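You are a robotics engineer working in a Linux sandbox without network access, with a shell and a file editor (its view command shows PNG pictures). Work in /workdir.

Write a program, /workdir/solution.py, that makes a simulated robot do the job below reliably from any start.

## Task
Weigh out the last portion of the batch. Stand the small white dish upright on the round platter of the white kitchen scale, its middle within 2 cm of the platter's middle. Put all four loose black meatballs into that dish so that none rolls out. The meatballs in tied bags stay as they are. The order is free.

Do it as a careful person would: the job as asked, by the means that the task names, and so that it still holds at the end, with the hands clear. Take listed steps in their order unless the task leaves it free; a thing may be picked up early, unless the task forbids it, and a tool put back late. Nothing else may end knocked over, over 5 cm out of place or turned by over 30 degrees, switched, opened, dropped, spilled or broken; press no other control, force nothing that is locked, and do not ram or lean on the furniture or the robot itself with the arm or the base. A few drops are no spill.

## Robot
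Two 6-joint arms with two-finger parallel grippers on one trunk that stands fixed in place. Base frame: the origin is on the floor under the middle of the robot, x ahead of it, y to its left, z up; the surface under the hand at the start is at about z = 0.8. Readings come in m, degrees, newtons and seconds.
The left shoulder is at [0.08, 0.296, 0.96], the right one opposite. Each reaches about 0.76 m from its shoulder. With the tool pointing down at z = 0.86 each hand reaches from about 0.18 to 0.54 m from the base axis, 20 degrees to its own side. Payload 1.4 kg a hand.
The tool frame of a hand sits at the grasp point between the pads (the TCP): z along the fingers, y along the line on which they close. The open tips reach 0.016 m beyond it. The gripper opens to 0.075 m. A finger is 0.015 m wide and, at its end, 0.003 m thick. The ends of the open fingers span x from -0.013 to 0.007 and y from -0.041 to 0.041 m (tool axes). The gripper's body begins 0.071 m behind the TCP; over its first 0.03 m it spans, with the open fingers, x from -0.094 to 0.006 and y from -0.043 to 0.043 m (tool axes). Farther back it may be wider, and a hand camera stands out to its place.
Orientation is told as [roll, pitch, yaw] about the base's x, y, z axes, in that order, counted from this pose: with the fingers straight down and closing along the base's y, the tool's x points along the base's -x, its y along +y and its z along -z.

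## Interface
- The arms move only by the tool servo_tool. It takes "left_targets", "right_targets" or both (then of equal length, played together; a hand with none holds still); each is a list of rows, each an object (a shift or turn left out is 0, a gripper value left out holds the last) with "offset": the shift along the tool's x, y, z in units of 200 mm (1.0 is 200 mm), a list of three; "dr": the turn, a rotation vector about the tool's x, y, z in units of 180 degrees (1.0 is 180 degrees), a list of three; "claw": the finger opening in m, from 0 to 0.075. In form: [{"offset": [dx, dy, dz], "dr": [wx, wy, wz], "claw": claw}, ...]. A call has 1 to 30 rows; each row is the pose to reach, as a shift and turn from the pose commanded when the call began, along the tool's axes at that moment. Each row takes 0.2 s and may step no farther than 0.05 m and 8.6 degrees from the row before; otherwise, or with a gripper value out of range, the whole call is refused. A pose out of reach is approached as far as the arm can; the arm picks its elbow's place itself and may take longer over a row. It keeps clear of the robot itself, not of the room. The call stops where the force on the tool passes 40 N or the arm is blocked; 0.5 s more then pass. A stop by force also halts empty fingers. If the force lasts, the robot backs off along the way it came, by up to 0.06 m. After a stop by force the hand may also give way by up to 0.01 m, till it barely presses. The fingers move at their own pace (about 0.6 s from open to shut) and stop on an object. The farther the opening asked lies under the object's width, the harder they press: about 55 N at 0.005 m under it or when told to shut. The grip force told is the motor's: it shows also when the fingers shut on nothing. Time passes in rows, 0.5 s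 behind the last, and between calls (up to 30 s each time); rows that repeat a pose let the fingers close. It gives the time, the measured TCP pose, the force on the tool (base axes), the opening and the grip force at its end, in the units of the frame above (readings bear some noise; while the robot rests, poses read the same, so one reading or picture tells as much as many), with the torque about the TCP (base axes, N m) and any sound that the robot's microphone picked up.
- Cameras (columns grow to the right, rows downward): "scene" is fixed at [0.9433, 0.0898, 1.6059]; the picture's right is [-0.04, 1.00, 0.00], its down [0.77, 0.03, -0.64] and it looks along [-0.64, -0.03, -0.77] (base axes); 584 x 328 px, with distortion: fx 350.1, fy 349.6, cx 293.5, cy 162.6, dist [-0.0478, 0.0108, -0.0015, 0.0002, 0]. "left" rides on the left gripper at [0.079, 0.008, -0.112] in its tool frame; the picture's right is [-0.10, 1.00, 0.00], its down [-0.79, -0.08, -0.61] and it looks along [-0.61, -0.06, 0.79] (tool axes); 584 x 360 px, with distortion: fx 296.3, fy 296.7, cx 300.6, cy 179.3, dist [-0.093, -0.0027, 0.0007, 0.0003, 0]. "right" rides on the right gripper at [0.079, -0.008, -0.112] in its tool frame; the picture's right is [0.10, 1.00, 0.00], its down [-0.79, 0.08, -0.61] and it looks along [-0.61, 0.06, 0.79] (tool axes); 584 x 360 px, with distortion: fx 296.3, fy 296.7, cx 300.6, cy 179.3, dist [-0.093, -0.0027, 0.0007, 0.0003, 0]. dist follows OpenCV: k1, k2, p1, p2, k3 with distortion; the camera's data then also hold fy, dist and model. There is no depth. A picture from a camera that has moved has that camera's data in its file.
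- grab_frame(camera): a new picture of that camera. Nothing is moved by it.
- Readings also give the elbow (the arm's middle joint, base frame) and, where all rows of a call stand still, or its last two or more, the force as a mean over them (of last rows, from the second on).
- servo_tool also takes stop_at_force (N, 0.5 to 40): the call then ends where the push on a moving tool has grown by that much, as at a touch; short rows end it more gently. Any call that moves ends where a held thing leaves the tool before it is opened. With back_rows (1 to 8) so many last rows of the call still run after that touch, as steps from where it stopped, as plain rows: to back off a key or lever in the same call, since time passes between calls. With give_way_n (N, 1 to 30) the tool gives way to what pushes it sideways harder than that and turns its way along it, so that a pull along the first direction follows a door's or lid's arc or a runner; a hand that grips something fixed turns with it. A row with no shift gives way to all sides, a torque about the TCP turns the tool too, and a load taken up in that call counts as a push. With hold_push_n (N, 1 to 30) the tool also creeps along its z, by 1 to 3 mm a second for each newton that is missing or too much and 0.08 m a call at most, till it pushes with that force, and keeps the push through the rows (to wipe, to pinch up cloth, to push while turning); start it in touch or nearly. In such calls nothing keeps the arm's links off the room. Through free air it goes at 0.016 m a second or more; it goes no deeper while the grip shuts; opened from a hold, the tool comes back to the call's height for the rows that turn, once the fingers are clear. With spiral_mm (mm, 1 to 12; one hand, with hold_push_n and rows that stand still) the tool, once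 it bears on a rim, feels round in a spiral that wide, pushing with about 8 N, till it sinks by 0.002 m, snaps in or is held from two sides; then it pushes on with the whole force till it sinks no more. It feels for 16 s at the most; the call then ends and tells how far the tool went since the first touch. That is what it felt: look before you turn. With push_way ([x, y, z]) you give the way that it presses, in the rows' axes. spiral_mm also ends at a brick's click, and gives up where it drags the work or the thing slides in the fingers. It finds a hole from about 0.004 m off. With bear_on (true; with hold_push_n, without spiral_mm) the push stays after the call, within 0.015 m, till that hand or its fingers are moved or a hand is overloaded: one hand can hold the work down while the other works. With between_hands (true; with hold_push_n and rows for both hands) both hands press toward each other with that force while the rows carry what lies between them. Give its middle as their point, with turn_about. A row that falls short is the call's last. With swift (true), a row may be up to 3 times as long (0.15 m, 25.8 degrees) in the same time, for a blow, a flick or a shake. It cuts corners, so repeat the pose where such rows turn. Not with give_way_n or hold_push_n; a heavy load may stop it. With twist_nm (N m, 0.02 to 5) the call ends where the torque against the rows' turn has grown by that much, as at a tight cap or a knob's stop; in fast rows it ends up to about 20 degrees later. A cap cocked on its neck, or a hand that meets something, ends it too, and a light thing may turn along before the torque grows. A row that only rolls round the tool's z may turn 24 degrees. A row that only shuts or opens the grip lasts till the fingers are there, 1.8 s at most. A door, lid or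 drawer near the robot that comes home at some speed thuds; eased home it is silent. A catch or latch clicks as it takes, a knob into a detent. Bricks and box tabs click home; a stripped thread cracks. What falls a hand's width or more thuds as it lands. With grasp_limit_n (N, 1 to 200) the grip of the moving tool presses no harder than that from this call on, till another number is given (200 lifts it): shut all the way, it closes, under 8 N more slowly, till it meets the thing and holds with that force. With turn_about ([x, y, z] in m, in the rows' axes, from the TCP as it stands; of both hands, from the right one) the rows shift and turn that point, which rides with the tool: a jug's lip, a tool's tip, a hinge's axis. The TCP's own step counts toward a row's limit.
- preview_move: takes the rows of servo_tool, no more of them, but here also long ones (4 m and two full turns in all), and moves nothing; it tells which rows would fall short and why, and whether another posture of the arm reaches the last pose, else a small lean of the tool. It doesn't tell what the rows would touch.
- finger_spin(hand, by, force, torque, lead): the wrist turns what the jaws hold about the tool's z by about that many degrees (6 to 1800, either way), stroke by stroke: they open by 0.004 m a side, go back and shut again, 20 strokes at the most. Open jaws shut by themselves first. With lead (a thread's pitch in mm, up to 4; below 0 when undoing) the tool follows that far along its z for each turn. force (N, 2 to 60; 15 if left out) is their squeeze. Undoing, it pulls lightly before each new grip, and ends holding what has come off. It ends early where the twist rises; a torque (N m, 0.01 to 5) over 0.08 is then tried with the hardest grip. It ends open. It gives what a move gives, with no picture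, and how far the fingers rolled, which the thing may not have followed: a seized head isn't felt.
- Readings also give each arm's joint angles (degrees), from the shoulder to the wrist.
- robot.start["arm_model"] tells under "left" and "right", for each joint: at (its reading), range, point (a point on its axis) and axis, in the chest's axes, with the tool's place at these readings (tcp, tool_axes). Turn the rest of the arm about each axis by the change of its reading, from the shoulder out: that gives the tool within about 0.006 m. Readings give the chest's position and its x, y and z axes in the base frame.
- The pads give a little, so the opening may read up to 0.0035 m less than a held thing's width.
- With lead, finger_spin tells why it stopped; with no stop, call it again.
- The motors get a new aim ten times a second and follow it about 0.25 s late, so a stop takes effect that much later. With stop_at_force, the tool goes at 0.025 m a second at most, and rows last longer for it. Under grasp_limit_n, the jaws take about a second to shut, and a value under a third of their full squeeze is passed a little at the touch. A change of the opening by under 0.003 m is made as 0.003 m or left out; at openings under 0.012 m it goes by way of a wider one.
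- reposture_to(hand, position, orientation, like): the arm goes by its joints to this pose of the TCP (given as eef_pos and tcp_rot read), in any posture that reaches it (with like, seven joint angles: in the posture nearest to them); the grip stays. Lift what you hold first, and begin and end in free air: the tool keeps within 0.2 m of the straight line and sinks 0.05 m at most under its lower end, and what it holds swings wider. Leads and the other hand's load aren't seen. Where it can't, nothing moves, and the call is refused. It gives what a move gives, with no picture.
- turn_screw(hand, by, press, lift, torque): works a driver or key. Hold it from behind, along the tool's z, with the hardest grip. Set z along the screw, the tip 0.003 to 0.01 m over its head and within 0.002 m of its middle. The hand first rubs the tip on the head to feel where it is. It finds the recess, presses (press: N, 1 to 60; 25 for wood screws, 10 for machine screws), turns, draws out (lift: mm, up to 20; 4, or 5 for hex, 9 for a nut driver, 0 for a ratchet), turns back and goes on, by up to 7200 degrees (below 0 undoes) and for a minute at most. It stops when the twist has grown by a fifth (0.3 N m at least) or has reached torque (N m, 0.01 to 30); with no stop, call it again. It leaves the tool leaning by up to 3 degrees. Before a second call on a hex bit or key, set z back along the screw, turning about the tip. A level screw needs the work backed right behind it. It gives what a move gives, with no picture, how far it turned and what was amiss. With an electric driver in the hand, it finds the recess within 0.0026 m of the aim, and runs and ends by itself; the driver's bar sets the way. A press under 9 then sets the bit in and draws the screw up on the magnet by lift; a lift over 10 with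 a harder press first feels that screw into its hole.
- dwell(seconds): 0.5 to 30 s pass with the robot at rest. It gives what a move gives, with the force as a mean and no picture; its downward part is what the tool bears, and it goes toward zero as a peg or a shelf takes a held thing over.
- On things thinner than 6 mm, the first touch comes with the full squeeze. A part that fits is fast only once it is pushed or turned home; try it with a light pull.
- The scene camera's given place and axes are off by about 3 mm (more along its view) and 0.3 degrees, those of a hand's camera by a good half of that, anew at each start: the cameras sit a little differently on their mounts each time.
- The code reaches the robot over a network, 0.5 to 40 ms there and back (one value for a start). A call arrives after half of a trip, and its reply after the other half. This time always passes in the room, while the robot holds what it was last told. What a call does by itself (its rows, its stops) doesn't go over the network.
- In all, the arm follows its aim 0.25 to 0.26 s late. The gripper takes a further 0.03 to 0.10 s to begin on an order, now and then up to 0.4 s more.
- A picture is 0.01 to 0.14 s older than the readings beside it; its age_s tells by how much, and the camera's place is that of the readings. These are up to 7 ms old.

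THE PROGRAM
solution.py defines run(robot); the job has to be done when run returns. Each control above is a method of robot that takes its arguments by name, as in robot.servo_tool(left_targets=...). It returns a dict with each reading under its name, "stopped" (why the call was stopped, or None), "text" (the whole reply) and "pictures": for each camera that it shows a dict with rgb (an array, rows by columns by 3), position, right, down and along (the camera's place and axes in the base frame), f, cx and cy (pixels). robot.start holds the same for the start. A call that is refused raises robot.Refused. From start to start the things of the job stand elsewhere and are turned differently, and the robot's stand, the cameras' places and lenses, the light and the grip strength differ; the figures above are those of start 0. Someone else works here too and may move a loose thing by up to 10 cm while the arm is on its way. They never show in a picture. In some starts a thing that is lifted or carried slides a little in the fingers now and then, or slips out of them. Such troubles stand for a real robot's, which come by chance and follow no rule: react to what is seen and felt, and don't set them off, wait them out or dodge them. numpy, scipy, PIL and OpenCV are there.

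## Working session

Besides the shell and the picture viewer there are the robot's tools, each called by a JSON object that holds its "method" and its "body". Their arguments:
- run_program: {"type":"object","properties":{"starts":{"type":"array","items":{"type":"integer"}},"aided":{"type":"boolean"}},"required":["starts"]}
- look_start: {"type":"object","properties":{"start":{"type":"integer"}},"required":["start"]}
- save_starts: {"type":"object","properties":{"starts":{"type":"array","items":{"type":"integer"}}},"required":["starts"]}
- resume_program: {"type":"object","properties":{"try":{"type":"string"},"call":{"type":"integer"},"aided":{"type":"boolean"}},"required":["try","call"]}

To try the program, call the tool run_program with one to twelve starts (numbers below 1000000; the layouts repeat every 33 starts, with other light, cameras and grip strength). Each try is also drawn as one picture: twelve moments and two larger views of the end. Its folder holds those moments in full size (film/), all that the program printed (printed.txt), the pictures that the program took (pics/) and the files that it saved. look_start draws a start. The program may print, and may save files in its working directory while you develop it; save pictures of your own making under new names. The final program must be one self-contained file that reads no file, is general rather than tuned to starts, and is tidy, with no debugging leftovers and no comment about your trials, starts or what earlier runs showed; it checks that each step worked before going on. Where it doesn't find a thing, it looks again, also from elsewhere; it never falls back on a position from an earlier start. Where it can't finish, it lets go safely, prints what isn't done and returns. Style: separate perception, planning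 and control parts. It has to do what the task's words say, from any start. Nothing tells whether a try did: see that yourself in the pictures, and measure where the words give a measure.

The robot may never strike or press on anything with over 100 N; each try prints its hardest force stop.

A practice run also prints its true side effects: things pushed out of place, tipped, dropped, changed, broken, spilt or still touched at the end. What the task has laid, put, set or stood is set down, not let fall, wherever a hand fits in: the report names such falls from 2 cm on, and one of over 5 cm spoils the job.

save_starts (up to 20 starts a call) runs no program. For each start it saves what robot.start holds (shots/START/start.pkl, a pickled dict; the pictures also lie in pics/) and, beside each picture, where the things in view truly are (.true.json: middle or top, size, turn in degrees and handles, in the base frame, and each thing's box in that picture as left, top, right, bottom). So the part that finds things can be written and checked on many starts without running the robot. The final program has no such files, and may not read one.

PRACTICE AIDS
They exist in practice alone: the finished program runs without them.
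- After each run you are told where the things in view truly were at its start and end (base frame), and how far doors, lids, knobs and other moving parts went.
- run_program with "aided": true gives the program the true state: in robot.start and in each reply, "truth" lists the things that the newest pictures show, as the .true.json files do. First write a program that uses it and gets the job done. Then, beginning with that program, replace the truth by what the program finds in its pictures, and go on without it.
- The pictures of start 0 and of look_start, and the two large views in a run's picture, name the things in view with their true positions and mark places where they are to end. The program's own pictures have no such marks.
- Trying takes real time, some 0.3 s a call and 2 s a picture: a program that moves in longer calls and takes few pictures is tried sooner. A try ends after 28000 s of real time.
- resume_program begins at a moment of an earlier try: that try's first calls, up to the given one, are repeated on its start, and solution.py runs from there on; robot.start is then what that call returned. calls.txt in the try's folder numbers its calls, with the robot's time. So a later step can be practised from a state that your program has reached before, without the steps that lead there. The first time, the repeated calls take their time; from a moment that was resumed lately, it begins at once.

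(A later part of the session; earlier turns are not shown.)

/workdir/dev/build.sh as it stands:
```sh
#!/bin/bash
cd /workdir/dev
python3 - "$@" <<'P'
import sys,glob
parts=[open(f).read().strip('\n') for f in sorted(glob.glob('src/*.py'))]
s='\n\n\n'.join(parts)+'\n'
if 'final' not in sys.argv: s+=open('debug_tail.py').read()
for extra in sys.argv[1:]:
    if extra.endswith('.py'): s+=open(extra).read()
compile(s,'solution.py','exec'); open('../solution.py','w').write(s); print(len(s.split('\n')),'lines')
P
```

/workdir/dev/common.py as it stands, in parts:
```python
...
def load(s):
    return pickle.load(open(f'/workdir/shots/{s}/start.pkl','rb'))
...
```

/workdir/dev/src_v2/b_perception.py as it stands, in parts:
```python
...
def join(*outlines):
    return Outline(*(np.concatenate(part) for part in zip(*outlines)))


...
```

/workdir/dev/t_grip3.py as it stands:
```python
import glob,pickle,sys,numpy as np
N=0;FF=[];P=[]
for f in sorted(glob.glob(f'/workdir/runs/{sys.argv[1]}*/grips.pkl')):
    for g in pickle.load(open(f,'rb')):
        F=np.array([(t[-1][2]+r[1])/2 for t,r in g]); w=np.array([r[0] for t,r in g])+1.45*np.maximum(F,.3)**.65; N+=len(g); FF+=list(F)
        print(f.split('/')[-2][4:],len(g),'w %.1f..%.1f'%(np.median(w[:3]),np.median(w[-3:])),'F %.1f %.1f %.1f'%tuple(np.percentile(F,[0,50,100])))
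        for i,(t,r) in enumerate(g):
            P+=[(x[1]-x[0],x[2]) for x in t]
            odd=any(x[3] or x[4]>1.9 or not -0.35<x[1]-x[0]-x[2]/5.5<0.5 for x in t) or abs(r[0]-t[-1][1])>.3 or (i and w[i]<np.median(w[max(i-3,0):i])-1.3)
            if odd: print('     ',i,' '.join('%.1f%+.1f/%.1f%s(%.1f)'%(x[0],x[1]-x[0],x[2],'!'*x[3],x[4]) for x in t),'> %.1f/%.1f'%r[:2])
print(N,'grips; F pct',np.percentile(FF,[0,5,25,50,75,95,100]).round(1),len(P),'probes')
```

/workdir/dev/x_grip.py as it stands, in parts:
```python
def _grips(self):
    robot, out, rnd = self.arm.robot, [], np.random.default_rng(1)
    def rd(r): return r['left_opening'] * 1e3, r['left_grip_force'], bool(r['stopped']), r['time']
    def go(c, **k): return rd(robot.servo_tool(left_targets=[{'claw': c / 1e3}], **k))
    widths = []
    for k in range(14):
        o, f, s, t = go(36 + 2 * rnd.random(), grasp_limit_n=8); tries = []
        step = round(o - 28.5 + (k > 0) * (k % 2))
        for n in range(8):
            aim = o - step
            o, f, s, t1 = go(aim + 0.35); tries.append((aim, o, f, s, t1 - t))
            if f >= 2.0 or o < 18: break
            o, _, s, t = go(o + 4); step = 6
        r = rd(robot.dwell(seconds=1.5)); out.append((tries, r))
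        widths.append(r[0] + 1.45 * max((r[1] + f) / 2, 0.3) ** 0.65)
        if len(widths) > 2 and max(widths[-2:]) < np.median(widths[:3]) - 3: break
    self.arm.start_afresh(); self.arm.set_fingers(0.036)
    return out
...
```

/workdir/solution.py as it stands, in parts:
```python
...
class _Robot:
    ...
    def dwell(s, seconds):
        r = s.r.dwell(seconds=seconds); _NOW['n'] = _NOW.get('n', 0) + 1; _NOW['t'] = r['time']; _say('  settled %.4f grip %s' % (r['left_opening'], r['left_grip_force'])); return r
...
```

```bash
cd /workdir/dev; python3 t_grip3.py 049 | cut -c1-200 | head -120
```

```text
start14 14 w 27.3..26.3 F 0.1 2.1 4.7
      0 28.9-0.1/0.2(1.0) 26.9+0.0/1.3(0.9) 25.0-1.2/3.5!(1.1) > 23.8/4.1
      1 27.9-0.1/0.2(1.2) 25.9+0.3/1.6!(1.1) 24.2-0.0/2.9(0.9) > 24.2/3.5
      2 28.2+1.1/0.1(1.0) 27.4+1.9/0.0(1.0) 27.4+1.9/0.1(1.0) 27.4+1.9/0.1(1.0) 27.4+1.9/0.1(1.0) 27.4+0.0/0.2(0.8) 25.4-0.2/2.2(1.2) > 25.2/2.1
      3 27.4-1.5/1.4(1.2) 23.8-0.8/4.3!(1.2) > 23.0/4.4
      4 29.0+2.0/0.0(0.9) 29.0+2.0/0.0(0.9) 29.0+0.0/0.0(0.7) 27.1+1.9/0.0(0.7) 27.1+1.9/0.1(0.9) 27.1+1.9/0.1(0.9) 27.1+1.9/0.1(0.9) 27.1+1.9/0.1(0.7) > 33.1/0.1
      5 27.0+0.1/0.8(1.1) 25.2-0.2/2.2(0.7) > 25.0/1.9
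      6 28.9+2.1/0.1(1.1) 28.8+2.2/0.1(0.9) 28.8+2.2/0.0(0.9) 28.8+2.2/0.1(0.9) 28.8+2.2/0.0(0.9) 28.8+2.2/0.2(0.9) 28.8+2.2/0.0(0.9) 28.8+2.2/0.1(0.9) > 34.8/0.0
      7 27.9-0.1/0.3(1.1) 25.9+0.3/0.8!(1.0) 24.0-1.2/3.9!(1.1) > 23.0/4.0
      8 29.0+1.0/0.1(1.0) 28.1+1.9/0.1(1.0) 28.1+1.9/0.1(1.0) 28.1+1.9/0.1(1.0) 28.1+1.9/0.1(1.0) 28.1+1.9/0.1(1.0) 28.1+0.2/0.0(1.0) 26.2+0.2/0.7(1.0) > 30.2/0.0
      9 27.2+2.1/0.1(1.1) 27.4+1.9/0.0(0.9) 27.4+1.9/0.0(0.9) 27.4+1.9/0.1(0.9) 27.4+1.9/0.1(1.0) 27.4+1.9/0.1(1.0) 27.4+1.9/0.1(1.0) 27.4+0.0/0.4(0.8) > 31.4/0.0
      10 28.4-0.1/0.0(1.0) 26.4+1.9/0.0(1.0) 26.4+0.0/0.8(1.0) 24.5+0.2/2.0(0.7) > 24.7/2.3
      11 27.5+2.0/0.0(1.1) 27.6+1.9/0.0(0.9) 27.6-0.0/0.1(1.0) 25.7-0.5/1.9(1.2) 23.0-0.7/4.7!(1.3) > 22.3/4.7
      12 28.2+1.1/0.1(0.9) 27.4+0.0/0.2(0.9) 25.4-0.7/1.5(1.1) 22.8-0.2/2.4!(1.1) > 22.8/0.0
      13 27.9-0.1/0.1(1.1) 25.9+1.9/0.0(0.9) 25.9+1.9/0.0(0.9) 25.9+1.9/0.1(0.9) 25.9+1.9/0.1(0.8) 25.9+1.9/0.1(1.0) 25.9+1.9/0.1(0.9) 25.9+1.9/0.0(0.9) > 31.9/0.2
start14 14 w 30.7..31.2 F 0.0 0.1 4.5
      0 29.0+1.0/0.0(1.2) 27.8+2.2/0.1(1.0) 27.8+0.0/0.0(0.8) 25.9+1.9/0.0(0.9) 25.9+1.9/0.1(0.9) 25.9+0.0/0.1(0.9) 24.0+1.9/0.0(0.9) 24.0+1.9/0.0(0.9) > 30.0/0.1
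      1 27.9+0.9/0.0(1.1) 26.9+1.9/0.1(0.9) 26.9+0.2/0.1(0.9) 25.2+0.0/0.2(0.9) 23.3+0.2/1.4!(1.1) 21.4-0.0/2.6!(1.2) > 21.4/3.3
      2 28.5+0.8/0.0(1.0) 27.4+1.9/0.2(0.9) 27.4+1.9/0.1(0.9) 27.4+1.9/0.1(0.9) 27.4+1.9/0.1(0.9) 27.4+1.9/0.1(1.0) 27.4+0.0/0.1(1.0) 25.4+2.0/0.0(1.0) > 31.4/0.2
      3 27.4-0.0/0.0(1.2) 25.4+2.0/0.1(1.0) 25.4+2.0/0.0(0.9) 25.4+2.0/0.1(1.0) 25.4+2.0/0.1(0.9) 25.4+2.0/0.1(0.9) 25.4+2.0/0.0(0.9) 25.4+2.0/0.1(0.9) > 31.4/0.0
      4 28.5+0.8/0.0(1.3) 27.4+1.9/0.0(0.9) 27.4+1.9/0.1(0.9) 27.4+1.9/0.1(0.9) 27.4+1.9/0.0(1.0) 27.4+1.9/0.1(0.9) 27.4+1.9/0.1(0.9) 27.4+1.9/0.1(0.9) > 33.4/0.1
      5 27.5+1.8/0.2(1.2) 27.4+0.0/0.1(1.0) 25.4+2.0/0.1(1.0) 25.4+0.0/0.4(0.9) 23.3+0.0/1.4!(1.3) 21.4+0.4/3.1(0.8) > 21.6/2.3
      6 28.7+2.0/0.0(1.1) 28.8+0.0/0.0(0.7) 26.6+2.2/0.1(0.9) 26.6+2.2/0.1(0.7) 26.6+2.2/0.0(0.7) 26.6+2.2/0.0(0.7) 26.6+2.2/0.0(1.0) 26.6+2.2/0.0(0.8) > 32.6/0.2
      7 27.7+2.1/0.0(1.2) 27.6+2.2/0.2(1.0) 27.6+2.2/0.1(0.8) 27.6+2.2/0.0(1.0) 27.6+2.2/0.0(1.0) 27.6-0.0/0.1(1.0) 25.7+0.0/0.1(0.8) 23.8+1.9/0.1(0.8) > 29.8/0.1
      8 28.7+2.0/0.1(1.0) 28.8+1.9/0.0(0.8) 28.8+1.9/0.0(1.0) 28.8+1.9/0.1(1.0) 28.8+1.9/0.0(0.8) 28.8+0.0/0.1(1.0) 26.6+2.2/0.1(0.8) 26.6+2.2/0.2(1.0) > 32.6/0.0
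      9 27.8+2.2/0.0(1.0) 27.8+2.2/0.1(0.8) 27.8-0.9/0.0(1.5) 25.0+1.9/0.1(0.9) 25.0+1.9/0.0(0.9) 25.0+0.0/0.5(0.9) 23.0+0.3/1.2(1.1) 21.1-0.7/4.0!(1.2) > 20.4/4.9
      10 28.4+2.1/0.0(1.2) 28.3+2.2/0.0(1.0) 28.3+2.2/0.1(1.0) 28.3+2.2/0.1(1.0) 28.3+2.2/0.0(1.0) 28.3+2.2/0.1(0.8) 28.3+2.2/0.1(0.8) 28.3+2.2/0.0(1.0) > 34.3/0.0
      11 27.4+0.9/0.1(1.0) 26.4+1.9/0.1(0.8) 26.4+1.9/0.0(0.8) 26.4+1.9/0.0(1.0) 26.4+1.9/0.1(0.7) 26.4+0.0/0.1(0.9) 24.5+1.9/0.1(0.8) 24.5+1.9/0.1(1.1) > 30.5/0.0
      12 28.5+2.2/0.1(0.9) 28.6+2.1/0.0(0.9) 28.6+2.1/0.1(0.9) 28.6+0.0/0.1(0.7) 26.6+2.0/0.0(1.0) 26.6+0.0/0.1(0.8) 24.7+1.9/0.1(0.7) 24.7+1.9/0.0(0.7) > 30.7/0.1
      13 27.7-0.1/0.0(1.1) 25.7+1.9/0.0(0.7) 25.7+1.9/0.0(0.9) 25.7+1.9/0.0(0.9) 25.7+1.9/0.0(0.9) 25.7+0.2/0.0(0.9) 24.0+1.9/0.2(0.9) 24.0+1.9/0.0(0.9) > 30.0/0.1
start14 14 w 31.7..31.2 F 0.0 0.1 4.0
      0 28.7-0.9/0.0(1.1) 25.7+2.1/0.0(0.8) 25.7-0.7/0.4(1.5) 22.8+0.7/1.2(0.9) 21.4+0.4/2.7!(1.2) > 21.8/3.1
      1 27.9-0.1/0.1(1.1) 25.9+1.9/0.0(0.9) 25.9+1.9/0.1(0.9) 25.9+1.9/0.1(0.9) 25.9+1.9/0.1(0.9) 25.9+1.9/0.0(1.0) 25.9+1.9/0.1(0.9) 25.9+1.9/0.0(0.9) > 31.9/0.1
      2 28.0+0.8/0.1(0.9) 26.9+1.9/0.1(0.9) 26.9+1.9/0.0(0.9) 26.9+1.9/0.1(0.9) 26.9+0.0/0.0(0.9) 25.0+1.9/0.0(0.9) 25.0+1.9/0.0(0.9) 25.0+1.9/0.1(0.9) > 31.0/0.0
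      3 27.9-0.1/0.0(1.1) 25.9+1.9/0.2(0.7) 25.9+0.0/0.1(0.7) 24.0-0.7/1.8(0.7) 21.1+0.5/4.5(0.8) > 21.4/3.6
      4 28.2+1.1/0.0(0.9) 27.4+1.9/0.0(0.9) 27.4+1.9/0.0(0.9) 27.4+1.9/0.1(0.9) 27.4+1.9/0.0(0.9) 27.4+1.9/0.1(1.0) 27.4+0.0/0.1(1.0) 25.2+2.2/0.0(1.0) > 31.2/0.0
      5 27.2-0.8/0.0(1.7) 24.2+2.2/0.0(0.8) 24.7+1.9/0.0(0.8) 24.7-0.0/0.3(0.7) 22.8-0.2/2.5(0.8) > 22.6/2.4
      6 28.7+2.0/0.1(1.1) 28.6+2.1/0.1(0.9) 28.6+0.0/0.1(0.9) 26.6+2.0/0.1(0.9) 26.6+2.0/0.0(0.9) 26.6+2.0/0.1(1.1) 26.6+2.0/0.2(0.9) 26.6+0.0/0.0(0.9) > 30.7/0.0
      7 27.5+2.0/0.0(1.2) 27.6+1.9/0.0(0.9) 27.6-0.0/0.1(0.7) 25.7+0.2/0.6(0.7) 24.0-0.7/1.2(0.7) 21.1+0.3/3.6!(1.3) > 21.4/3.4
      8 28.2+2.0/0.0(1.1) 28.3+1.9/0.1(0.9) 28.3+1.9/0.1(0.9) 28.3+1.9/0.0(0.9) 28.3+1.9/0.0(0.9) 28.3+0.0/0.1(0.9) 26.4+1.9/0.0(0.9) 26.4+1.9/0.1(0.9) > 32.4/0.2
      9 27.2+0.2/0.0(1.1) 25.2+0.5/0.3(0.9) 23.5-0.5/1.7(1.1) 21.1+0.0/4.2!(1.2) > 21.1/3.8
      10 28.2+2.0/0.1(1.2) 28.3+1.9/0.1(1.0) 28.3+1.9/0.0(1.0) 28.3+1.9/0.1(0.8) 28.3+1.9/0.1(1.0) 28.3+1.9/0.0(1.0) 28.3+1.9/0.0(1.0) 28.3+1.9/0.1(0.8) > 34.3/0.1
      11 27.2+1.1/0.0(1.0) 26.2+2.1/0.1(0.8) 26.2+2.1/0.1(1.0) 26.2+2.1/0.1(1.0) 26.2+2.1/0.0(1.2) 26.2+2.1/0.0(1.0) 26.2+2.1/0.0(1.0) 26.2+0.2/0.0(1.0) > 30.5/0.0
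      12 28.5+0.8/0.0(1.0) 27.4+1.9/0.0(1.0) 27.4+0.0/0.0(0.9) 25.4+2.0/0.2(1.0) 25.4+2.0/0.1(0.9) 25.4+2.0/0.0(1.0) 25.4+2.0/0.1(1.0) 25.4+2.0/0.0(1.0) > 31.4/0.1
      13 27.4-0.0/0.0(1.2) 25.4+0.0/0.5(1.0) 23.5+0.3/1.1(1.0) 21.6-1.0/4.0!(1.1) > 20.6/3.7
start14 9 w 33.6..30.2 F 0.0 0.1 6.6
      0 28.5+2.2/0.0(1.2) 28.6+2.1/0.0(1.0) 28.6+2.1/0.1(0.8) 28.6+0.2/0.0(1.0) 26.9+1.9/0.0(0.7) 26.9+1.9/0.1(0.9) 26.9+1.9/0.0(0.9) 26.9+1.9/0.0(0.9) > 32.9/0.0
      1 27.9-0.1/0.1(1.1) 25.9+0.0/0.1(0.9) 24.0+0.0/1.2(0.7) 22.1+0.0/2.2!(1.1) > 22.1/2.1
      2 28.0+1.0/0.0(1.0) 27.1+1.9/0.0(0.8) 27.1+1.9/0.1(0.7) 27.1+1.9/0.0(0.9) 27.1+1.9/0.0(0.9) 27.1+1.9/0.0(0.9) 27.1+1.9/0.0(0.9) 27.1+1.9/0.1(0.9) > 33.1/0.0
      3 27.2+0.9/0.2(1.1) 26.2+0.0/0.1(0.9) 24.0+2.2/0.0(0.9) 24.0+2.2/0.1(0.7) 24.0+2.2/0.0(0.7) 24.0+2.2/0.1(0.7) 24.0+2.2/0.1(0.7) 24.0+2.2/0.1(0.9) > 30.0/0.0
      4 28.2-0.1/0.1(1.0) 26.2+1.9/0.0(0.8) 26.2+1.9/0.0(0.8) 26.2+0.2/0.0(1.0) 24.2+2.2/0.0(1.0) 24.2+2.2/0.0(0.8) 24.2+0.5/0.5(1.0) 22.6-0.3/1.4!(1.1) > 26.4/0.1
      5 27.5+1.8/0.1(1.1) 27.4+1.9/0.1(0.9) 27.4+1.9/0.1(0.9) 27.4+1.9/0.1(0.9) 27.4+1.9/0.1(1.0) 27.4+1.9/0.1(0.9) 27.4+1.9/0.0(1.0) 27.4+0.2/0.0(1.0) > 31.7/0.1
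      6 28.7+2.0/0.1(1.2) 28.6+0.0/0.1(0.9) 26.6+2.0/0.0(0.9) 26.6+2.0/0.1(0.9) 26.6+2.0/0.0(0.9) 26.6+2.0/0.0(0.9) 26.6+2.0/0.0(0.9) 26.6+2.0/0.0(0.9) > 32.6/0.0
      7 27.5+2.0/0.1(1.1) 27.6+1.9/0.0(0.9) 27.6-0.0/0.1(1.1) 25.7+1.9/0.1(0.9) 25.7+1.9/0.1(0.9) 25.7+0.0/0.0(0.9) 23.5+2.2/0.1(0.9) 23.5+2.2/0.0(0.9) > 29.5/0.2
      8 28.7+0.1/0.0(0.9) 26.9+0.0/0.1(0.9) 24.7+2.2/0.0(0.9) 24.7+0.3/1.0(0.7) 22.8+0.5/1.0(0.7) 21.1+0.0/8.3(0.7) > 20.4/4.9
start16 14 w 30.9..26.2 F 0.0 2.3 4.8
      0 28.0-1.3/2.6(1.1) > 29.4/0.1
      1 27.6-1.5/2.3(1.1) > 26.1/2.2
      2 28.3-1.6/2.1(1.0) > 29.4/0.0
      3 27.6+0.1/1.0(1.1) 25.7+0.0/1.9!(1.1) 23.7+0.4/5.0!(1.2) > 24.1/4.5
      4 28.3-1.2/4.7(0.9) > 29.4/0.1
      5 27.6+0.1/0.8(1.2) 25.7+0.0/2.7(1.1) > 25.7/2.3
      6 28.6+2.1/0.0(1.1) 28.7+2.0/0.1(1.0) 28.7+0.3/0.1(0.9) 27.0-0.6/1.3(1.1) 24.4+0.4/3.8!(1.3) > 24.8/4.3
      7 27.6+2.1/0.0(1.1) 27.7+2.0/0.0(0.9) 27.7+2.0/0.1(1.0) 27.7-0.0/0.9(0.9) 25.7+0.0/2.5!(1.1) > 25.7/2.7
      8 29.0+0.7/0.0(0.9) 27.7+2.0/0.1(0.7) 27.7+2.0/0.1(0.9) 27.7+2.0/0.0(0.7) 27.7+2.0/0.1(0.9) 27.7-0.0/0.0(1.4) 25.7+2.0/0.1(1.0) 25.7+2.0/0.0(1.1) > 31.7/0.0
      9 27.6+1.1/0.0(1.0) 26.7+2.0/0.1(0.9) 26.7+2.0/0.0(0.9) 26.7+0.0/0.1(1.0) 24.7+0.4/1.1(0.7) 23.0+0.1/2.2!(1.2) > 23.1/2.9
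      10 28.3+2.1/0.1(1.3) 28.3+2.1/0.1(0.9) 28.3+2.1/0.0(0.9) 28.3+2.1/0.1(0.9) 28.3+2.1/0.0(1.0) 28.3+2.1/0.0(0.9) 28.3+2.1/0.0(0.9) 28.3+2.1/0.0(0.9) > 34.3/0.1
      11 27.3-0.2/0.1(1.1) 25.4+0.0/0.7(0.9) 23.4+0.0/2.8(1.1) > 23.4/2.6
      12 28.3+1.1/0.1(0.9) 27.3+2.1/0.0(0.9) 27.3+2.1/0.1(0.9) 27.3+2.1/0.1(0.9) 27.3+2.1/0.1(0.7) 27.3+0.1/0.1(0.9) 25.4+2.0/0.1(1.0) 25.4+2.0/0.1(0.9) > 31.4/0.2
      13 27.3+0.1/0.0(1.1) 25.4+2.0/0.2(0.9) 25.4+0.3/0.1(1.3) 23.7-0.3/2.4(1.1) > 23.4/2.2
start16 14 w 25.9..31.1 F 0.0 0.4 7.6
      0 28.6+1.8/0.1(0.9) 28.3+0.1/0.1(0.9) 26.3+2.1/0.1(1.0) 26.3+0.1/0.1(0.7) 24.4+0.4/0.4(0.7) 22.7-0.3/2.5(1.1) > 22.4/2.4
      1 27.6+1.1/0.1(0.9) 26.7+0.4/0.0(0.9) 25.4+1.7/0.0(0.9) 25.4-0.3/0.0(0.9) 23.0-0.2/1.8(1.1) 20.7+0.1/8.7(1.1) > 20.5/6.5
      2 28.3+1.1/0.2(0.9) 27.3+2.1/0.1(1.1) 27.3+2.1/0.1(0.9) 27.3+2.1/0.1(0.7) 27.3+2.1/0.1(0.9) 27.3+2.1/0.1(0.7) 27.3+2.1/0.1(0.7) 27.3+2.1/0.1(0.9) > 33.3/0.0
      3 27.3+1.1/0.0(1.1) 26.3+0.1/0.1(0.9) 24.4+0.0/0.8(0.7) 22.4-0.0/2.8!(1.1) > 22.4/3.1
      4 28.6+0.8/0.0(0.9) 27.7+1.7/0.1(1.0) 27.7+1.7/0.0(0.9) 27.7+1.7/0.0(0.9) 27.7-0.0/0.1(1.0) 25.7+2.0/0.0(0.9) 25.7+2.0/0.0(0.7) 25.7+0.4/0.0(0.9) > 30.0/0.0
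      5 27.0+1.1/0.1(1.1) 26.0+0.4/0.0(0.9) 24.4+0.4/0.5(0.9) 22.7-0.3/2.5(1.1) > 22.4/1.9
      6 28.6+1.8/0.2(1.1) 28.7-0.0/0.1(0.9) 26.7+2.0/0.0(0.7) 26.7+0.0/0.0(0.9) 24.7+2.0/0.0(0.7) 24.7+0.1/0.2(0.7) 22.7-0.3/2.2(1.1) > 22.4/2.8
      7 27.6+2.1/0.1(1.1) 27.7+2.0/0.0(0.7) 27.7+2.0/0.1(0.9) 27.7+2.0/0.1(1.0) 27.7-0.0/0.1(0.7) 25.7+2.0/0.1(0.9) 25.7+2.0/0.0(1.0) 25.7+2.0/0.1(0.7) > 31.7/0.1
      8 28.6+1.1/0.2(0.9) 27.7+2.0/0.1(0.7) 27.7+2.0/0.1(0.7) 27.7+2.0/0.0(0.9) 27.7-0.0/0.1(0.9) 25.7+0.0/0.1(0.9) 23.7+2.0/0.1(1.0) 23.7+0.4/1.0(0.9) > 28.1/0.1
      9 28.0+1.0/0.0(1.0) 27.0+2.0/0.0(0.7) 27.0+2.0/0.1(0.9) 27.0+2.0/0.0(0.9) 27.0+2.0/0.0(0.9) 27.0+2.0/0.0(1.0) 27.0+2.0/0.1(0.7) 27.0+2.0/0.0(0.9) > 33.0/0.0
      10 29.0+2.0/0.1(0.9) 29.0+2.0/0.0(0.7) 29.0+2.0/0.2(0.9) 29.0+2.0/0.0(0.9) 29.0+2.0/0.1(0.9) 29.0+2.0/0.1(0.9) 29.0+2.0/0.1(0.8) 29.0+2.0/0.0(0.7) > 35.0/0.1
      11 28.0+0.1/0.1(1.4) 26.0+2.1/0.1(0.9) 26.0+2.1/0.0(0.9) 26.0+2.1/0.2(1.0) 26.0+2.1/0.0(0.9) 26.0+2.1/0.0(0.7) 26.0+2.1/0.0(0.9) 26.0+0.4/0.0(1.0) > 30.4/0.0
      12 28.3+1.1/0.2(0.9) 27.3+0.1/0.0(0.7) 25.4+0.0/0.1(0.7) 23.4-0.3/2.0(1.1) > 23.1/1.6
      13 28.0+0.1/0.1(1.1) 26.0+2.1/0.1(0.9) 26.0+2.1/0.1(0.8) 26.0+2.1/0.1(0.9) 26.0+2.1/0.0(0.7) 26.0+2.1/0.2(0.7) 26.0+2.1/0.1(0.9) 26.0+2.1/0.1(0.9) > 32.0/0.2
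start16 6 w 30.5..26.1 F 0.1 1.5 5.5
      0 28.0+0.1/0.0(1.1) 26.0+2.1/0.2(0.7) 26.0+2.1/0.0(0.9) 26.0+2.1/0.0(0.9) 26.0+2.1/0.0(0.9) 26.0+2.1/0.0(0.9) 26.0+2.1/0.2(1.0) 26.0+2.1/0.1(0.7) > 32.0/0.0
      1 28.0+0.1/0.1(1.1) 26.0+2.1/0.1(0.9) 26.0+0.1/0.0(0.9) 24.0+0.4/1.7!(1.1) 22.4-0.6/5.4!(1.0) > 21.8/5.6
      2 28.6+1.1/0.1(0.9) 27.7+2.0/0.0(0.7) 27.7+2.0/0.0(0.9) 27.7+2.0/0.2(0.7) 27.7-0.0/0.2(0.9) 25.7+2.0/0.1(1.0) 25.7+2.0/0.0(0.9) 25.7+0.0/0.8(0.7) > 29.7/0.0
      3 28.0+0.7/0.0(0.9) 26.7+0.0/0.0(0.9) 24.7+2.0/0.0(0.9) 24.7+2.0/0.1(0.7) 24.7+2.0/0.0(0.9) 24.7+2.0/0.1(1.0) 24.7+2.0/0.0(0.7) 24.7+0.4/1.1(0.9) > 29.0/0.0
      4 29.0-0.6/0.0(0.9) 26.3+0.1/0.7(0.9) 24.4-0.6/1.2(1.1) 22.1+0.3/4.9(0.7) > 22.1/3.9
      5 27.3-0.2/0.1(1.1) 25.4+1.7/0.1(0.9) 25.4+1.7/0.0(0.9) 25.4+0.3/0.2(1.0) 23.7-0.3/2.2(0.7) > 23.4/2.9
start16 14 w 25.4..25.2 F 0.0 1.1 4.3
      0 28.0+1.0/0.0(0.9) 27.0+0.1/0.1(0.9) 25.0+2.1/0.1(0.9) 25.0+2.1/0.0(0.7) 25.0+2.1/0.1(0.9) 25.0+2.1/0.1(0.8) 25.0+0.4/0.8(1.1) 23.4-0.6/2.1(1.1) > 23.1/2.0
      1 28.0+1.0/0.1(1.1) 27.0+2.0/0.1(0.9) 27.0+2.0/0.2(0.9) 27.0+2.0/0.0(0.7) 27.0+0.1/0.1(0.9) 25.0+0.1/0.3(0.9) 23.0-0.2/2.1(1.1) > 22.8/2.3
      2 28.6+1.1/0.1(0.9) 27.7+2.0/0.0(1.1) 27.7+2.0/0.1(0.9) 27.7+2.0/0.0(0.9) 27.7-0.0/0.0(0.9) 25.7+2.0/0.1(1.3) 25.7+2.0/0.1(0.9) 25.7+0.0/0.0(0.7) > 29.7/0.2
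      3 27.6+0.1/0.1(1.1) 25.7+2.0/0.1(0.9) 25.7+2.0/0.0(0.9) 25.7+2.0/0.1(1.1) 25.7+2.0/0.1(0.7) 25.7+0.0/0.0(0.7) 23.7+0.4/1.5!(1.1) 22.1+0.3/2.5!(1.2) > 22.4/2.4
      4 28.3+1.1/0.0(1.0) 27.3+0.1/0.0(0.7) 25.4+2.0/0.0(0.7) 25.4+2.0/0.0(0.9) 25.4+2.0/0.0(1.0) 25.4+2.0/0.0(0.9) 25.4+2.0/0.0(0.9) 25.4+2.0/0.2(0.9) > 31.4/0.1
      5 27.3+0.1/0.1(1.1) 25.4+2.0/0.0(0.9) 25.4+2.0/0.1(1.0) 25.4+2.0/0.0(0.7) 25.4+2.0/0.1(0.9) 25.4+2.0/0.1(1.0) 25.4+2.0/0.1(0.9) 25.4+2.0/0.1(0.9) > 31.4/0.1
      6 28.3+2.1/0.1(1.1) 28.3+2.1/0.0(0.9) 28.3+2.1/0.0(0.7) 28.3+2.1/0.0(0.9) 28.3+0.1/0.1(0.7) 26.3+2.1/0.2(0.9) 26.3+2.1/0.1(0.9) 26.3+2.1/0.1(1.0) > 32.3/0.0
      7 27.3+0.1/0.1(1.1) 25.4+2.0/0.1(0.9) 25.4+2.0/0.1(0.9) 25.4+0.3/0.0(0.9) 23.7+2.0/0.2(0.9) 23.7+0.1/1.3!(1.0) 22.1+0.3/2.1!(1.1) > 22.4/2.8
      8 28.3+0.1/0.1(0.9) 26.3+0.1/0.0(1.0) 24.4+0.0/0.8(0.9) 22.4-0.0/2.6!(1.1) > 22.4/3.0
      9 27.6+1.8/0.2(1.1) 27.7+1.7/0.2(1.0) 27.7+1.7/0.1(0.7) 27.7+1.7/0.0(0.9) 27.7-0.3/0.0(1.0) 25.4+2.0/0.1(0.7) 25.4+2.0/0.0(0.9) 25.4+2.0/0.0(0.9) > 31.4/0.0
      10 28.6+1.8/0.0(1.1) 28.7+1.7/0.0(1.0) 28.7+1.7/0.1(0.7) 28.7+1.7/0.1(0.9) 28.7+1.7/0.0(0.9) 28.7+1.7/0.0(0.9) 28.7+1.7/0.1(0.9) 28.7+1.7/0.0(0.7) > 34.7/0.0
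      11 27.6+0.8/0.1(1.1) 26.3-0.9/0.3(1.4) 23.4-0.6/1.9(1.1) 21.1+0.4/4.6!(1.2) > 21.5/4.0
      12 28.3+1.1/0.1(0.9) 27.3+0.1/0.1(0.9) 25.4+0.0/0.3(0.7) 23.4-0.6/2.1(1.1) > 22.8/2.1
      13 28.0+0.1/0.1(1.1) 26.0+2.1/0.1(0.9) 26.0+2.1/0.1(0.9) 26.0+2.1/0.1(0.9) 26.0+2.1/0.1(0.9) 26.0+2.1/0.1(0.9) 26.0+2.1/0.0(1.0) 26.0+2.1/0.1(0.9) > 32.0/0.0
start17 14 w 24.3..29.3 F 0.0 0.1 2.5
      0 29.0+2.2/0.0(0.9) 29.2-0.0/0.1(0.8) 27.2+2.0/0.2(1.1) 27.2+0.3/0.1(0.9) 25.5+0.0/0.1(0.9) 23.5+0.2/0.9(0.7) 21.7+0.6/1.8(0.9) 20.2+1.6/4.0(0.7) > 20.2/0.0
      1 27.2+2.0/0.3(1.4) 27.2-0.0/0.0(0.7) 25.2+0.2/0.1(1.0) 23.4+0.0/0.0(0.7) 21.4-0.0/0.0(1.0) 19.4+2.0/0.1(0.7) 19.4+2.0/0.1(1.0) 19.4+0.2/0.1(0.7) > 23.6/0.4
      2 28.7+2.0/0.0(0.9) 28.7+2.0/0.0(1.2) 28.7+2.0/0.1(0.9) 28.7-0.0/0.0(1.0) 26.7+2.0/0.1(0.9) 26.7+0.0/0.0(0.8) 24.7+2.0/0.1(0.7) 24.7-0.0/0.0(1.0) > 28.7/0.0
      3 27.7+0.0/0.1(1.2) 25.7-0.1/0.1(0.7) 23.6+0.2/0.1(1.0) 21.8+0.0/0.1(0.9) 19.8+0.2/0.1(0.9) 18.0+0.2/1.4(0.9) 16.1+0.1/2.8!(1.2) > 16.2/2.2
      4 28.2+2.0/0.0(0.9) 28.2+2.0/0.0(0.8) 28.2+2.0/0.1(0.9) 28.2+2.0/0.1(1.2) 28.2+2.0/0.1(0.9) 28.2+2.0/0.2(1.0) 28.2+2.0/0.1(0.9) 28.2+2.0/0.0(1.0) > 34.2/0.0
      5 27.2+0.9/0.1(1.0) 26.1+0.0/0.1(0.9) 24.1+2.0/0.0(1.0) 24.1+2.0/0.0(0.9) 24.1+2.0/0.1(0.9) 24.1+0.2/0.1(0.9) 22.3+0.0/0.1(0.7) 20.3+2.0/0.1(0.9) > 26.3/0.1
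      6 28.3+2.0/0.1(1.1) 28.3+2.0/0.1(0.7) 28.3+2.0/0.1(0.9) 28.3+0.0/0.0(1.1) 26.3+2.0/0.0(0.9) 26.3+2.0/0.0(0.7) 26.3+0.2/0.1(0.9) 24.5+0.0/0.0(0.9) > 28.5/0.1
      7 27.5+2.0/0.1(1.1) 27.5+2.0/0.1(0.9) 27.5+2.0/0.2(0.9) 27.5+2.0/0.0(0.9) 27.5+2.0/0.0(0.9) 27.5+2.0/0.1(0.9) 27.5+2.0/0.0(0.9) 27.5+2.0/0.1(0.9) > 33.5/0.1
      8 28.5+2.0/0.0(1.1) 28.5+2.0/0.0(0.7) 28.5+2.0/0.0(1.3) 28.5+0.0/0.1(0.7) 26.5+2.0/0.1(0.9) 26.5+2.0/0.1(0.7) 26.5+2.0/0.1(0.9) 26.5+2.0/0.1(0.9) > 32.5/0.1
      9 27.5+2.0/0.1(1.1) 27.5+2.0/0.0(1.0) 27.5+2.0/0.1(0.7) 27.5+2.0/0.1(1.0) 27.5+2.0/0.0(0.7) 27.5+0.0/0.1(1.0) 25.5+2.0/0.1(0.7) 25.5+2.0/0.0(1.0) > 31.5/0.1
      10 28.5+0.0/0.1(1.2) 26.5+2.0/0.1(0.9) 26.5+2.0/0.2(0.9) 26.5+2.0/0.2(0.7) 26.5+2.0/0.1(0.9) 26.5+2.0/0.1(0.7) 26.5+0.0/0.1(1.0) 24.5+2.0/0.0(0.9) > 30.5/0.0
      11 27.5+0.0/0.1(1.1) 25.5+0.0/0.0(0.9) 23.5+2.0/0.1(0.7) 23.5+2.0/0.0(0.9) 23.5+2.0/0.0(0.7) 23.5+0.2/0.1(1.0) 21.7+2.0/0.1(0.7) 21.7+0.0/0.0(1.0) > 25.7/0.1
```

```bash
cd /workdir; cat > dev/g3.py <<'P'
import numpy as np, pickle
def run(robot):
    def rd(r): return r['left_opening'] * 1e3, r['left_grip_force'], bool(r['stopped']), r['time']
    def go(c, **k): return rd(robot.servo_tool(left_targets=[{'claw': c / 1e3}], **k))
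    for rep in range(14):
        o, f, s, t = go(34 + rep % 2, grasp_limit_n=200); out = ''; step = round(o - 26.5 + rep % 2)
        for n in range(6):
            aim = o - step
            o, f, s, t1 = go(aim + 0.4); out += ' %.1f%+.1f/%.1f%s(%.1f)' % (aim, o - aim, f, '!' * s, t1 - t)
            if f >= 2.0 or o < 18: break
            o, _, s, t = go(o + 4); step = 6
        r = rd(robot.dwell(seconds=1.5)); print(out, '> %.1f/%.1f' % r[:2])
    go(40)
P
cp dev/g3.py solution.py
```

```text
(no output)
```

{"method": "resume_program", "body": {"try": "033_start5", "call": 59, "aided": true}}

```text
start 5: the program ran to its end; ended at 198 s after 99 calls; force stops 0; side effects: none; picture: runs/050_start5/film.png
truly, at the start (base frame, m): dip dish middle [0.467, 0.264, 0.815], turned -18.0 degrees; scale platter middle [0.515, -0.03, 0.834], turned -90.0 degrees; black meatball middle [0.596, 0.22, 0.814], turned -14.0 degrees; black meatball middle [0.625, 0.165, 0.814], turned -173.0 degrees; black meatball middle [0.589, 0.279, 0.814], turned 145.0 degrees; black meatball middle [0.638, 0.276, 0.815], turned -56.0 degrees; light key middle [0.399, -0.086, 0.828], slid to -0.0 (shut 0.0, open 0.001); tare key middle [0.399, -0.064, 0.828], slid to -0.0 (shut 0.0, open 0.001); power key middle [0.399, -0.042, 0.828], slid to -0.0 (shut 0.0, open 0.001); zip bag of flour middle [0.593, -0.48, 0.828], turned -76.0 degrees; zip bag of flour middle [0.601, -0.486, 0.82], turned -83.0 degrees; zip bag of flour middle [0.609, -0.492, 0.812], turned -93.0 degrees; kitchen scale middle [0.48, -0.03, 0.816], turned -90.0 degrees; zip bag of flour middle [0.617, -0.496, 0.804], turned -86.0 degrees; tied meatball bag middle [0.712, -0.217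, 0.839], turned -90.0 degrees; pack of plastic bags middle [0.719, -0.363, 0.811], turned -92.0 degrees
truly, at the end (base frame, m): dip dish middle [0.515, -0.034, 0.853], turned -127.0 degrees; scale platter middle [0.515, -0.03, 0.834], turned -90.0 degrees; black meatball middle [0.597, 0.22, 0.814], turned -10.0 degrees; black meatball middle [0.529, -0.045, 0.86], turned -138.0 degrees; black meatball middle [0.588, 0.279, 0.814], turned 145.0 degrees; black meatball middle [0.637, 0.276, 0.814], turned -56.0 degrees; steel tray middle [0.709, 0.23, 0.824], turned -93.0 degrees; kitchen scale middle [0.48, -0.03, 0.816], turned -90.0 degrees; power key middle [0.399, -0.042, 0.828], slid to -0.0 (shut 0.0, open 0.001); tare key middle [0.399, -0.064, 0.828], slid to -0.0 (shut 0.0, open 0.001); open plastic bag middle [0.753, -0.08, 0.833]; vermicelli pack middle [0.944, 0.248, 0.828], turned -87.0 degrees; soy sauce bottle middle [0.924, 0.108, 0.881], turned -65.0 degrees; light key middle [0.399, -0.086, 0.828], slid to -0.0 (shut 0.0, open 0.001); vermicelli pack middle [0.939, 0.345, 0.83], turned -91.0 degrees; zip bag of flour middle [0.593, -0.48, 0.828], turned -76.0 degrees
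truly, parts that move: light key slides from 0 (shut) to 1 (open) mm: -0 at the start, -0 to -0 on the way, -0 at the end; tare key slides from 0 (shut) to 1 (open) mm: -0 at the start, -0 to -0 on the way, -0 at the end; power key slides from 0 (shut) to 1 (open) mm: -0 at the start, -0 to -0 on the way, -0 at the end
 26.5+0.0/0.0(1.0) 24.5+0.2/0.7(0.7) 22.7+0.5/2.3!(1.6) > 23.2/2.3
 25.0+0.2/0.6(0.9) 23.2+0.4/1.6!(0.9) 21.6+0.7/3.1(1.0) > 22.3/3.7
 26.3+0.0/0.1(0.9) 24.4-1.2/1.9(1.2) 21.1+0.7/3.9(0.9) > 21.8/4.2
 25.9+0.0/0.0(0.9) 23.9+0.2/0.9(0.9) 22.1+0.5/2.4(0.7) > 22.7/2.4
 26.7-0.1/0.1(1.0) 24.7+0.1/0.5(0.7) 22.8+0.4/2.0!(1.0) > 23.2/2.0
 25.2+0.1/0.6(0.7) 23.3+0.3/1.6!(1.0) 21.6+0.6/3.3(0.9) > 22.2/3.1
 26.2+0.0/0.0(0.7) 24.2+0.2/0.6(0.9) 22.4+0.5/2.6!(1.0) > 22.8/1.9
 25.9+0.0/0.1(1.0) 23.9+0.2/0.8(0.7) 22.1+0.5/2.4!(1.0) > 22.6/2.9
 26.6-0.0/0.0(0.7) 24.6+0.1/0.4(0.8) 22.7+0.5/2.0!(0.9) > 23.2/2.3
 25.0+0.2/0.4(0.9) 23.2+0.3/1.3!(1.0) 21.5+0.7/3.5(0.9) > 22.2/3.6
 26.2+0.0/0.0(0.9) 24.2-0.0/1.0(0.9) 22.3+0.5/2.5!(1.0) > 22.8/2.1
 25.8+0.0/0.3(0.9) 23.8+0.3/0.9(0.9) 22.1+0.5/3.1!(1.1) > 22.6/3.6
 26.6-0.0/0.1(0.9) 24.6+0.1/0.3(1.0) 22.7+0.5/2.0!(1.0) > 23.2/2.0
 25.0+0.2/0.1(0.7) 23.2+0.3/1.2!(1.0) 21.5+0.7/3.4(0.9) > 22.2/2.8
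```

```bash
cd /workdir/dev; sed -i 's/grasp_limit_n=8/grasp_limit_n=200/; s/go(aim + 0.35)/go(aim + 0.4)/; s/range(14)/range(22)/' x_grip.py
cat > t_grip3.py <<'P'
import glob,pickle,sys,numpy as np
N=0;FF=[];P=[];ODD=[]
for f in sorted(glob.glob(f'/workdir/runs/{sys.argv[1]}*/grips.pkl')):
    line=f.split('/')[-2][4:]
    for g in pickle.load(open(f,'rb')):
        F=np.array([(t[-1][2]+r[1])/2 for t,r in g]); w=np.array([r[0] for t,r in g])+1.45*np.maximum(F,.3)**.65; N+=len(g); FF+=list(F)
        line+=' | %d w %.1f..%.1f F %.1f-%.1f'%(len(g),np.median(w[:3]),np.median(w[-3:]),F.min(),F.max())
        for i,(t,r) in enumerate(g):
            P+=[(x[1]-x[0],x[2],x[4],x[3]) for x in t]
            dent=i and w[i]<np.median(w[max(i-3,0):i])-1.6
            if dent: ODD.append(f.split('/')[-2][4:]+' DENT? '+' || '.join(' '.join('%.1f%+.1f/%.1f%s(%.1f)'%(x[0],x[1]-x[0],x[2],'!'*x[3],x[4]) for x in t[-4:])+' > %.1f/%.1f'%r[:2] for t,r in g[i-1:i+1]))
    print(line)
print('\n'.join(ODD[:int(sys.argv[2]) if len(sys.argv)>2 else 8]))
P=np.array(P); dev=P[:,0]-P[:,1]/4.5
print(N,'grips; F pct',np.percentile(FF,[0,5,25,50,75,95,100]).round(1),len(P),'probes; off aim',(abs(dev)>0.6).sum(),'free',((abs(dev)>0.6)&(P[:,1]<.35)).sum())
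P
./build.sh x_grip.py
```

```text
1441 lines
```

{"method": "run_program", "body": {"starts": [5,14,17,23], "aided": true}}

```text
start 5: the program ran to its end; ended at 763 s after 698 calls; force stops 0; side effects: meatball broken; picture: runs/051_start5/film.png
truly, at the start (base frame, m): dip dish middle [0.467, 0.264, 0.815], turned -18.0 degrees; scale platter middle [0.515, -0.03, 0.834], turned -90.0 degrees; black meatball middle [0.596, 0.22, 0.814], turned -14.0 degrees; black meatball middle [0.625, 0.165, 0.814], turned -173.0 degrees; black meatball middle [0.589, 0.279, 0.814], turned 145.0 degrees; black meatball middle [0.638, 0.276, 0.815], turned -56.0 degrees; light key middle [0.399, -0.086, 0.828], slid to -0.0 (shut 0.0, open 0.001); tare key middle [0.399, -0.064, 0.828], slid to -0.0 (shut 0.0, open 0.001); power key middle [0.399, -0.042, 0.828], slid to -0.0 (shut 0.0, open 0.001); zip bag of flour middle [0.593, -0.48, 0.828], turned -76.0 degrees; zip bag of flour middle [0.601, -0.486, 0.82], turned -83.0 degrees; zip bag of flour middle [0.609, -0.492, 0.812], turned -93.0 degrees; kitchen scale middle [0.48, -0.03, 0.816], turned -90.0 degrees; zip bag of flour middle [0.617, -0.496, 0.804], turned -86.0 degrees; tied meatball bag middle [0.712, -0.217, 0.839], turned -90.0 degrees; pack of plastic bags middle [0.719, -0.363, 0.811], turned -92.0 degrees
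truly, at the end (base frame, m): dip dish middle [0.467, 0.264, 0.815], turned -18.0 degrees; scale platter middle [0.515, -0.03, 0.834], turned -90.0 degrees; black meatball middle [0.598, 0.222, 0.814], turned -10.0 degrees; black meatball middle [0.626, 0.161, 0.814], turned -157.0 degrees; black meatball middle [0.589, 0.28, 0.814], turned 146.0 degrees; black meatball middle [0.637, 0.278, 0.814], turned -50.0 degrees; power key middle [0.399, -0.042, 0.828], slid to -0.0 (shut 0.0, open 0.001); tare key middle [0.399, -0.064, 0.828], slid to -0.0 (shut 0.0, open 0.001); kitchen scale middle [0.48, -0.03, 0.816], turned -90.0 degrees; light key middle [0.399, -0.086, 0.828], slid to -0.0 (shut 0.0, open 0.001); zip bag of flour middle [0.593, -0.48, 0.828], turned -76.0 degrees; zip bag of flour middle [0.601, -0.486, 0.82], turned -83.0 degrees; zip bag of flour middle [0.609, -0.492, 0.812], turned -93.0 degrees; zip bag of flour middle [0.617, -0.496, 0.804], turned -86.0 degrees; steel tray middle [0.709, 0.23, 0.824], turned -93.0 degrees
truly, parts that move: light key slides from 0 (shut) to 1 (open) mm: -0 at the start, -0 to -0 on the way, -0 at the end; tare key slides from 0 (shut) to 1 (open) mm: -0 at the start, -0 to -0 on the way, -0 at the end; power key slides from 0 (shut) to 1 (open) mm: -0 at the start, -0 to -0 on the way, -0 at the end

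start 14: the program ran to its end; ended at 987 s after 889 calls; force stops 0; side effects: none; picture: runs/051_start14/film.png
truly, at the start (base frame, m): dip dish middle [0.383, 0.105, 0.815], turned 90.0 degrees; scale platter middle [0.465, -0.03, 0.834], turned -90.0 degrees; black meatball middle [0.546, 0.22, 0.814], turned -14.0 degrees; black meatball middle [0.575, 0.165, 0.814], turned -173.0 degrees; black meatball middle [0.539, 0.279, 0.814], turned 145.0 degrees; black meatball middle [0.588, 0.276, 0.815], turned -56.0 degrees; light key middle [0.349, -0.086, 0.828], slid to -0.0 (shut 0.0, open 0.001); zip bag of flour middle [0.543, -0.48, 0.828], turned -76.0 degrees; tare key middle [0.349, -0.064, 0.828], slid to -0.0 (shut 0.0, open 0.001); zip bag of flour middle [0.551, -0.486, 0.82], turned -83.0 degrees; zip bag of flour middle [0.559, -0.492, 0.812], turned -93.0 degrees; power key middle [0.349, -0.042, 0.828], slid to -0.0 (shut 0.0, open 0.001); zip bag of flour middle [0.567, -0.496, 0.804], turned -86.0 degrees; kitchen scale middle [0.43, -0.03, 0.816], turned -90.0 degrees; tied meatball bag middle [0.662, -0.217, 0.839], turned -90.0 degrees; pack of plastic bags middle [0.669, -0.363, 0.811], turned -92.0 degrees
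truly, at the end (base frame, m): dip dish middle [0.383, 0.105, 0.815], turned 90.0 degrees; scale platter middle [0.465, -0.03, 0.834], turned -90.0 degrees; black meatball middle [0.548, 0.218, 0.814], turned -21.0 degrees; black meatball middle [0.575, 0.164, 0.814], turned -170.0 degrees; black meatball middle [0.538, 0.278, 0.814], turned 146.0 degrees; black meatball middle [0.587, 0.275, 0.814], turned -60.0 degrees; power key middle [0.349, -0.042, 0.828], slid to -0.0 (shut 0.0, open 0.001); kitchen scale middle [0.43, -0.03, 0.816], turned -90.0 degrees; tare key middle [0.349, -0.064, 0.828], slid to -0.0 (shut 0.0, open 0.001); light key middle [0.349, -0.086, 0.828], slid to -0.0 (shut 0.0, open 0.001); zip bag of flour middle [0.543, -0.48, 0.828], turned -76.0 degrees; zip bag of flour middle [0.551, -0.486, 0.82], turned -83.0 degrees; zip bag of flour middle [0.559, -0.492, 0.812], turned -93.0 degrees; steel tray middle [0.658, 0.23, 0.824], turned -93.0 degrees; pack of plastic bags middle [0.669, -0.363, 0.811], turned -92.0 degrees
truly, parts that move: light key slides from 0 (shut) to 1 (open) mm: -0 at the start, -0 to -0 on the way, -0 at the end; tare key slides from 0 (shut) to 1 (open) mm: -0 at the start, -0 to -0 on the way, -0 at the end; power key slides from 0 (shut) to 1 (open) mm: -0 at the start, -0 to -0 on the way, -0 at the end

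start 17: the program ran to its end; ended at 957 s after 881 calls; force stops 0; side effects: none; picture: runs/051_start17/film.png
truly, at the start (base frame, m): dip dish middle [0.39, 0.253, 0.815], turned -49.0 degrees; scale platter middle [0.465, -0.08, 0.834], turned -90.0 degrees; black meatball middle [0.546, 0.17, 0.814], turned -14.0 degrees; black meatball middle [0.575, 0.115, 0.814], turned -173.0 degrees; black meatball middle [0.539, 0.229, 0.814], turned 145.0 degrees; black meatball middle [0.588, 0.226, 0.815], turned -56.0 degrees; light key middle [0.349, -0.136, 0.828], slid to -0.0 (shut 0.0, open 0.001); tare key middle [0.349, -0.114, 0.828], slid to -0.0 (shut 0.0, open 0.001); power key middle [0.349, -0.092, 0.828], slid to -0.0 (shut 0.0, open 0.001); kitchen scale middle [0.43, -0.08, 0.816], turned -90.0 degrees; tied meatball bag middle [0.662, -0.267, 0.839], turned -90.0 degrees; zip bag of flour middle [0.543, -0.53, 0.828], turned -76.0 degrees; zip bag of flour middle [0.551, -0.536, 0.82], turned -83.0 degrees; zip bag of flour middle [0.559, -0.542, 0.812], turned -93.0 degrees; pack of plastic bags middle [0.669, -0.413, 0.811], turned -92.0 degrees; zip bag of flour middle [0.567, -0.546, 0.804], turned -86.0 degrees
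truly, at the end (base frame, m): dip dish middle [0.39, 0.253, 0.815], turned -49.0 degrees; scale platter middle [0.465, -0.08, 0.834], turned -90.0 degrees; black meatball middle [0.548, 0.169, 0.814], turned -17.0 degrees; black meatball middle [0.573, 0.113, 0.814], turned -164.0 degrees; black meatball middle [0.54, 0.235, 0.814], turned 151.0 degrees; black meatball middle [0.587, 0.227, 0.814], turned -55.0 degrees; power key middle [0.349, -0.092, 0.828], slid to -0.0 (shut 0.0, open 0.001); kitchen scale middle [0.43, -0.08, 0.816], turned -90.0 degrees; light key middle [0.349, -0.136, 0.828], slid to -0.0 (shut 0.0, open 0.001); tare key middle [0.349, -0.114, 0.828], slid to -0.0 (shut 0.0, open 0.001); zip bag of flour middle [0.543, -0.53, 0.828], turned -76.0 degrees; zip bag of flour middle [0.551, -0.536, 0.82], turned -83.0 degrees; steel tray middle [0.659, 0.181, 0.824], turned -93.0 degrees; zip bag of flour middle [0.559, -0.542, 0.812], turned -93.0 degrees; zip bag of flour middle [0.567, -0.546, 0.804], turned -86.0 degrees; pack of plastic bags middle [0.669, -0.413, 0.811], turned -92.0 degrees
truly, parts that move: light key slides from 0 (shut) to 1 (open) mm: -0 at the start, -0 to -0 on the way, -0 at the end; tare key slides from 0 (shut) to 1 (open) mm: -0 at the start, -0 to -0 on the way, -0 at the end; power key slides from 0 (shut) to 1 (open) mm: -0 at the start, -0 to -0 on the way, -0 at the end

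start 23: the program ran to its end; ended at 682 s after 615 calls; force stops 0; side effects: meatball broken; meatball broken; picture: runs/051_start23/film.png
truly, at the start (base frame, m): dip dish middle [0.334, 0.161, 0.815], turned 60.0 degrees; scale platter middle [0.465, -0.08, 0.834], turned -90.0 degrees; black meatball middle [0.546, 0.17, 0.814], turned -14.0 degrees; black meatball middle [0.575, 0.115, 0.814], turned -173.0 degrees; black meatball middle [0.539, 0.229, 0.814], turned 145.0 degrees; black meatball middle [0.588, 0.226, 0.815], turned -56.0 degrees; light key middle [0.349, -0.136, 0.828], slid to -0.0 (shut 0.0, open 0.001); tare key middle [0.349, -0.114, 0.828], slid to -0.0 (shut 0.0, open 0.001); power key middle [0.349, -0.092, 0.828], slid to -0.0 (shut 0.0, open 0.001); kitchen scale middle [0.43, -0.08, 0.816], turned -90.0 degrees; tied meatball bag middle [0.662, -0.267, 0.839], turned -90.0 degrees; zip bag of flour middle [0.543, -0.53, 0.828], turned -76.0 degrees; zip bag of flour middle [0.551, -0.536, 0.82], turned -83.0 degrees; zip bag of flour middle [0.559, -0.542, 0.812], turned -93.0 degrees; pack of plastic bags middle [0.669, -0.413, 0.811], turned -92.0 degrees; zip bag of flour middle [0.567, -0.546, 0.804], turned -86.0 degrees
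truly, at the end (base frame, m): dip dish middle [0.334, 0.161, 0.815], turned 60.0 degrees; scale platter middle [0.465, -0.08, 0.834], turned -90.0 degrees; black meatball middle [0.55, 0.169, 0.814], turned -17.0 degrees; black meatball middle [0.575, 0.114, 0.814], turned -170.0 degrees; black meatball middle [0.538, 0.231, 0.814], turned 154.0 degrees; black meatball middle [0.587, 0.228, 0.814], turned -54.0 degrees; power key middle [0.349, -0.092, 0.828], slid to -0.0 (shut 0.0, open 0.001); kitchen scale middle [0.43, -0.08, 0.816], turned -90.0 degrees; light key middle [0.349, -0.136, 0.828], slid to -0.0 (shut 0.0, open 0.001); tare key middle [0.349, -0.114, 0.828], slid to -0.0 (shut 0.0, open 0.001); zip bag of flour middle [0.543, -0.53, 0.828], turned -76.0 degrees; zip bag of flour middle [0.551, -0.536, 0.82], turned -83.0 degrees; steel tray middle [0.659, 0.18, 0.824], turned -93.0 degrees; zip bag of flour middle [0.559, -0.542, 0.812], turned -93.0 degrees; zip bag of flour middle [0.567, -0.546, 0.804], turned -86.0 degrees; pack of plastic bags middle [0.669, -0.413, 0.811], turned -92.0 degrees
truly, parts that move: light key slides from 0 (shut) to 1 (open) mm: -0 at the start, -0 to -0 on the way, -0 at the end; tare key slides from 0 (shut) to 1 (open) mm: -0 at the start, -0 to -0 on the way, -0 at the end; power key slides from 0 (shut) to 1 (open) mm: -0 at the start, -0 to -0 on the way, -0 at the end
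```

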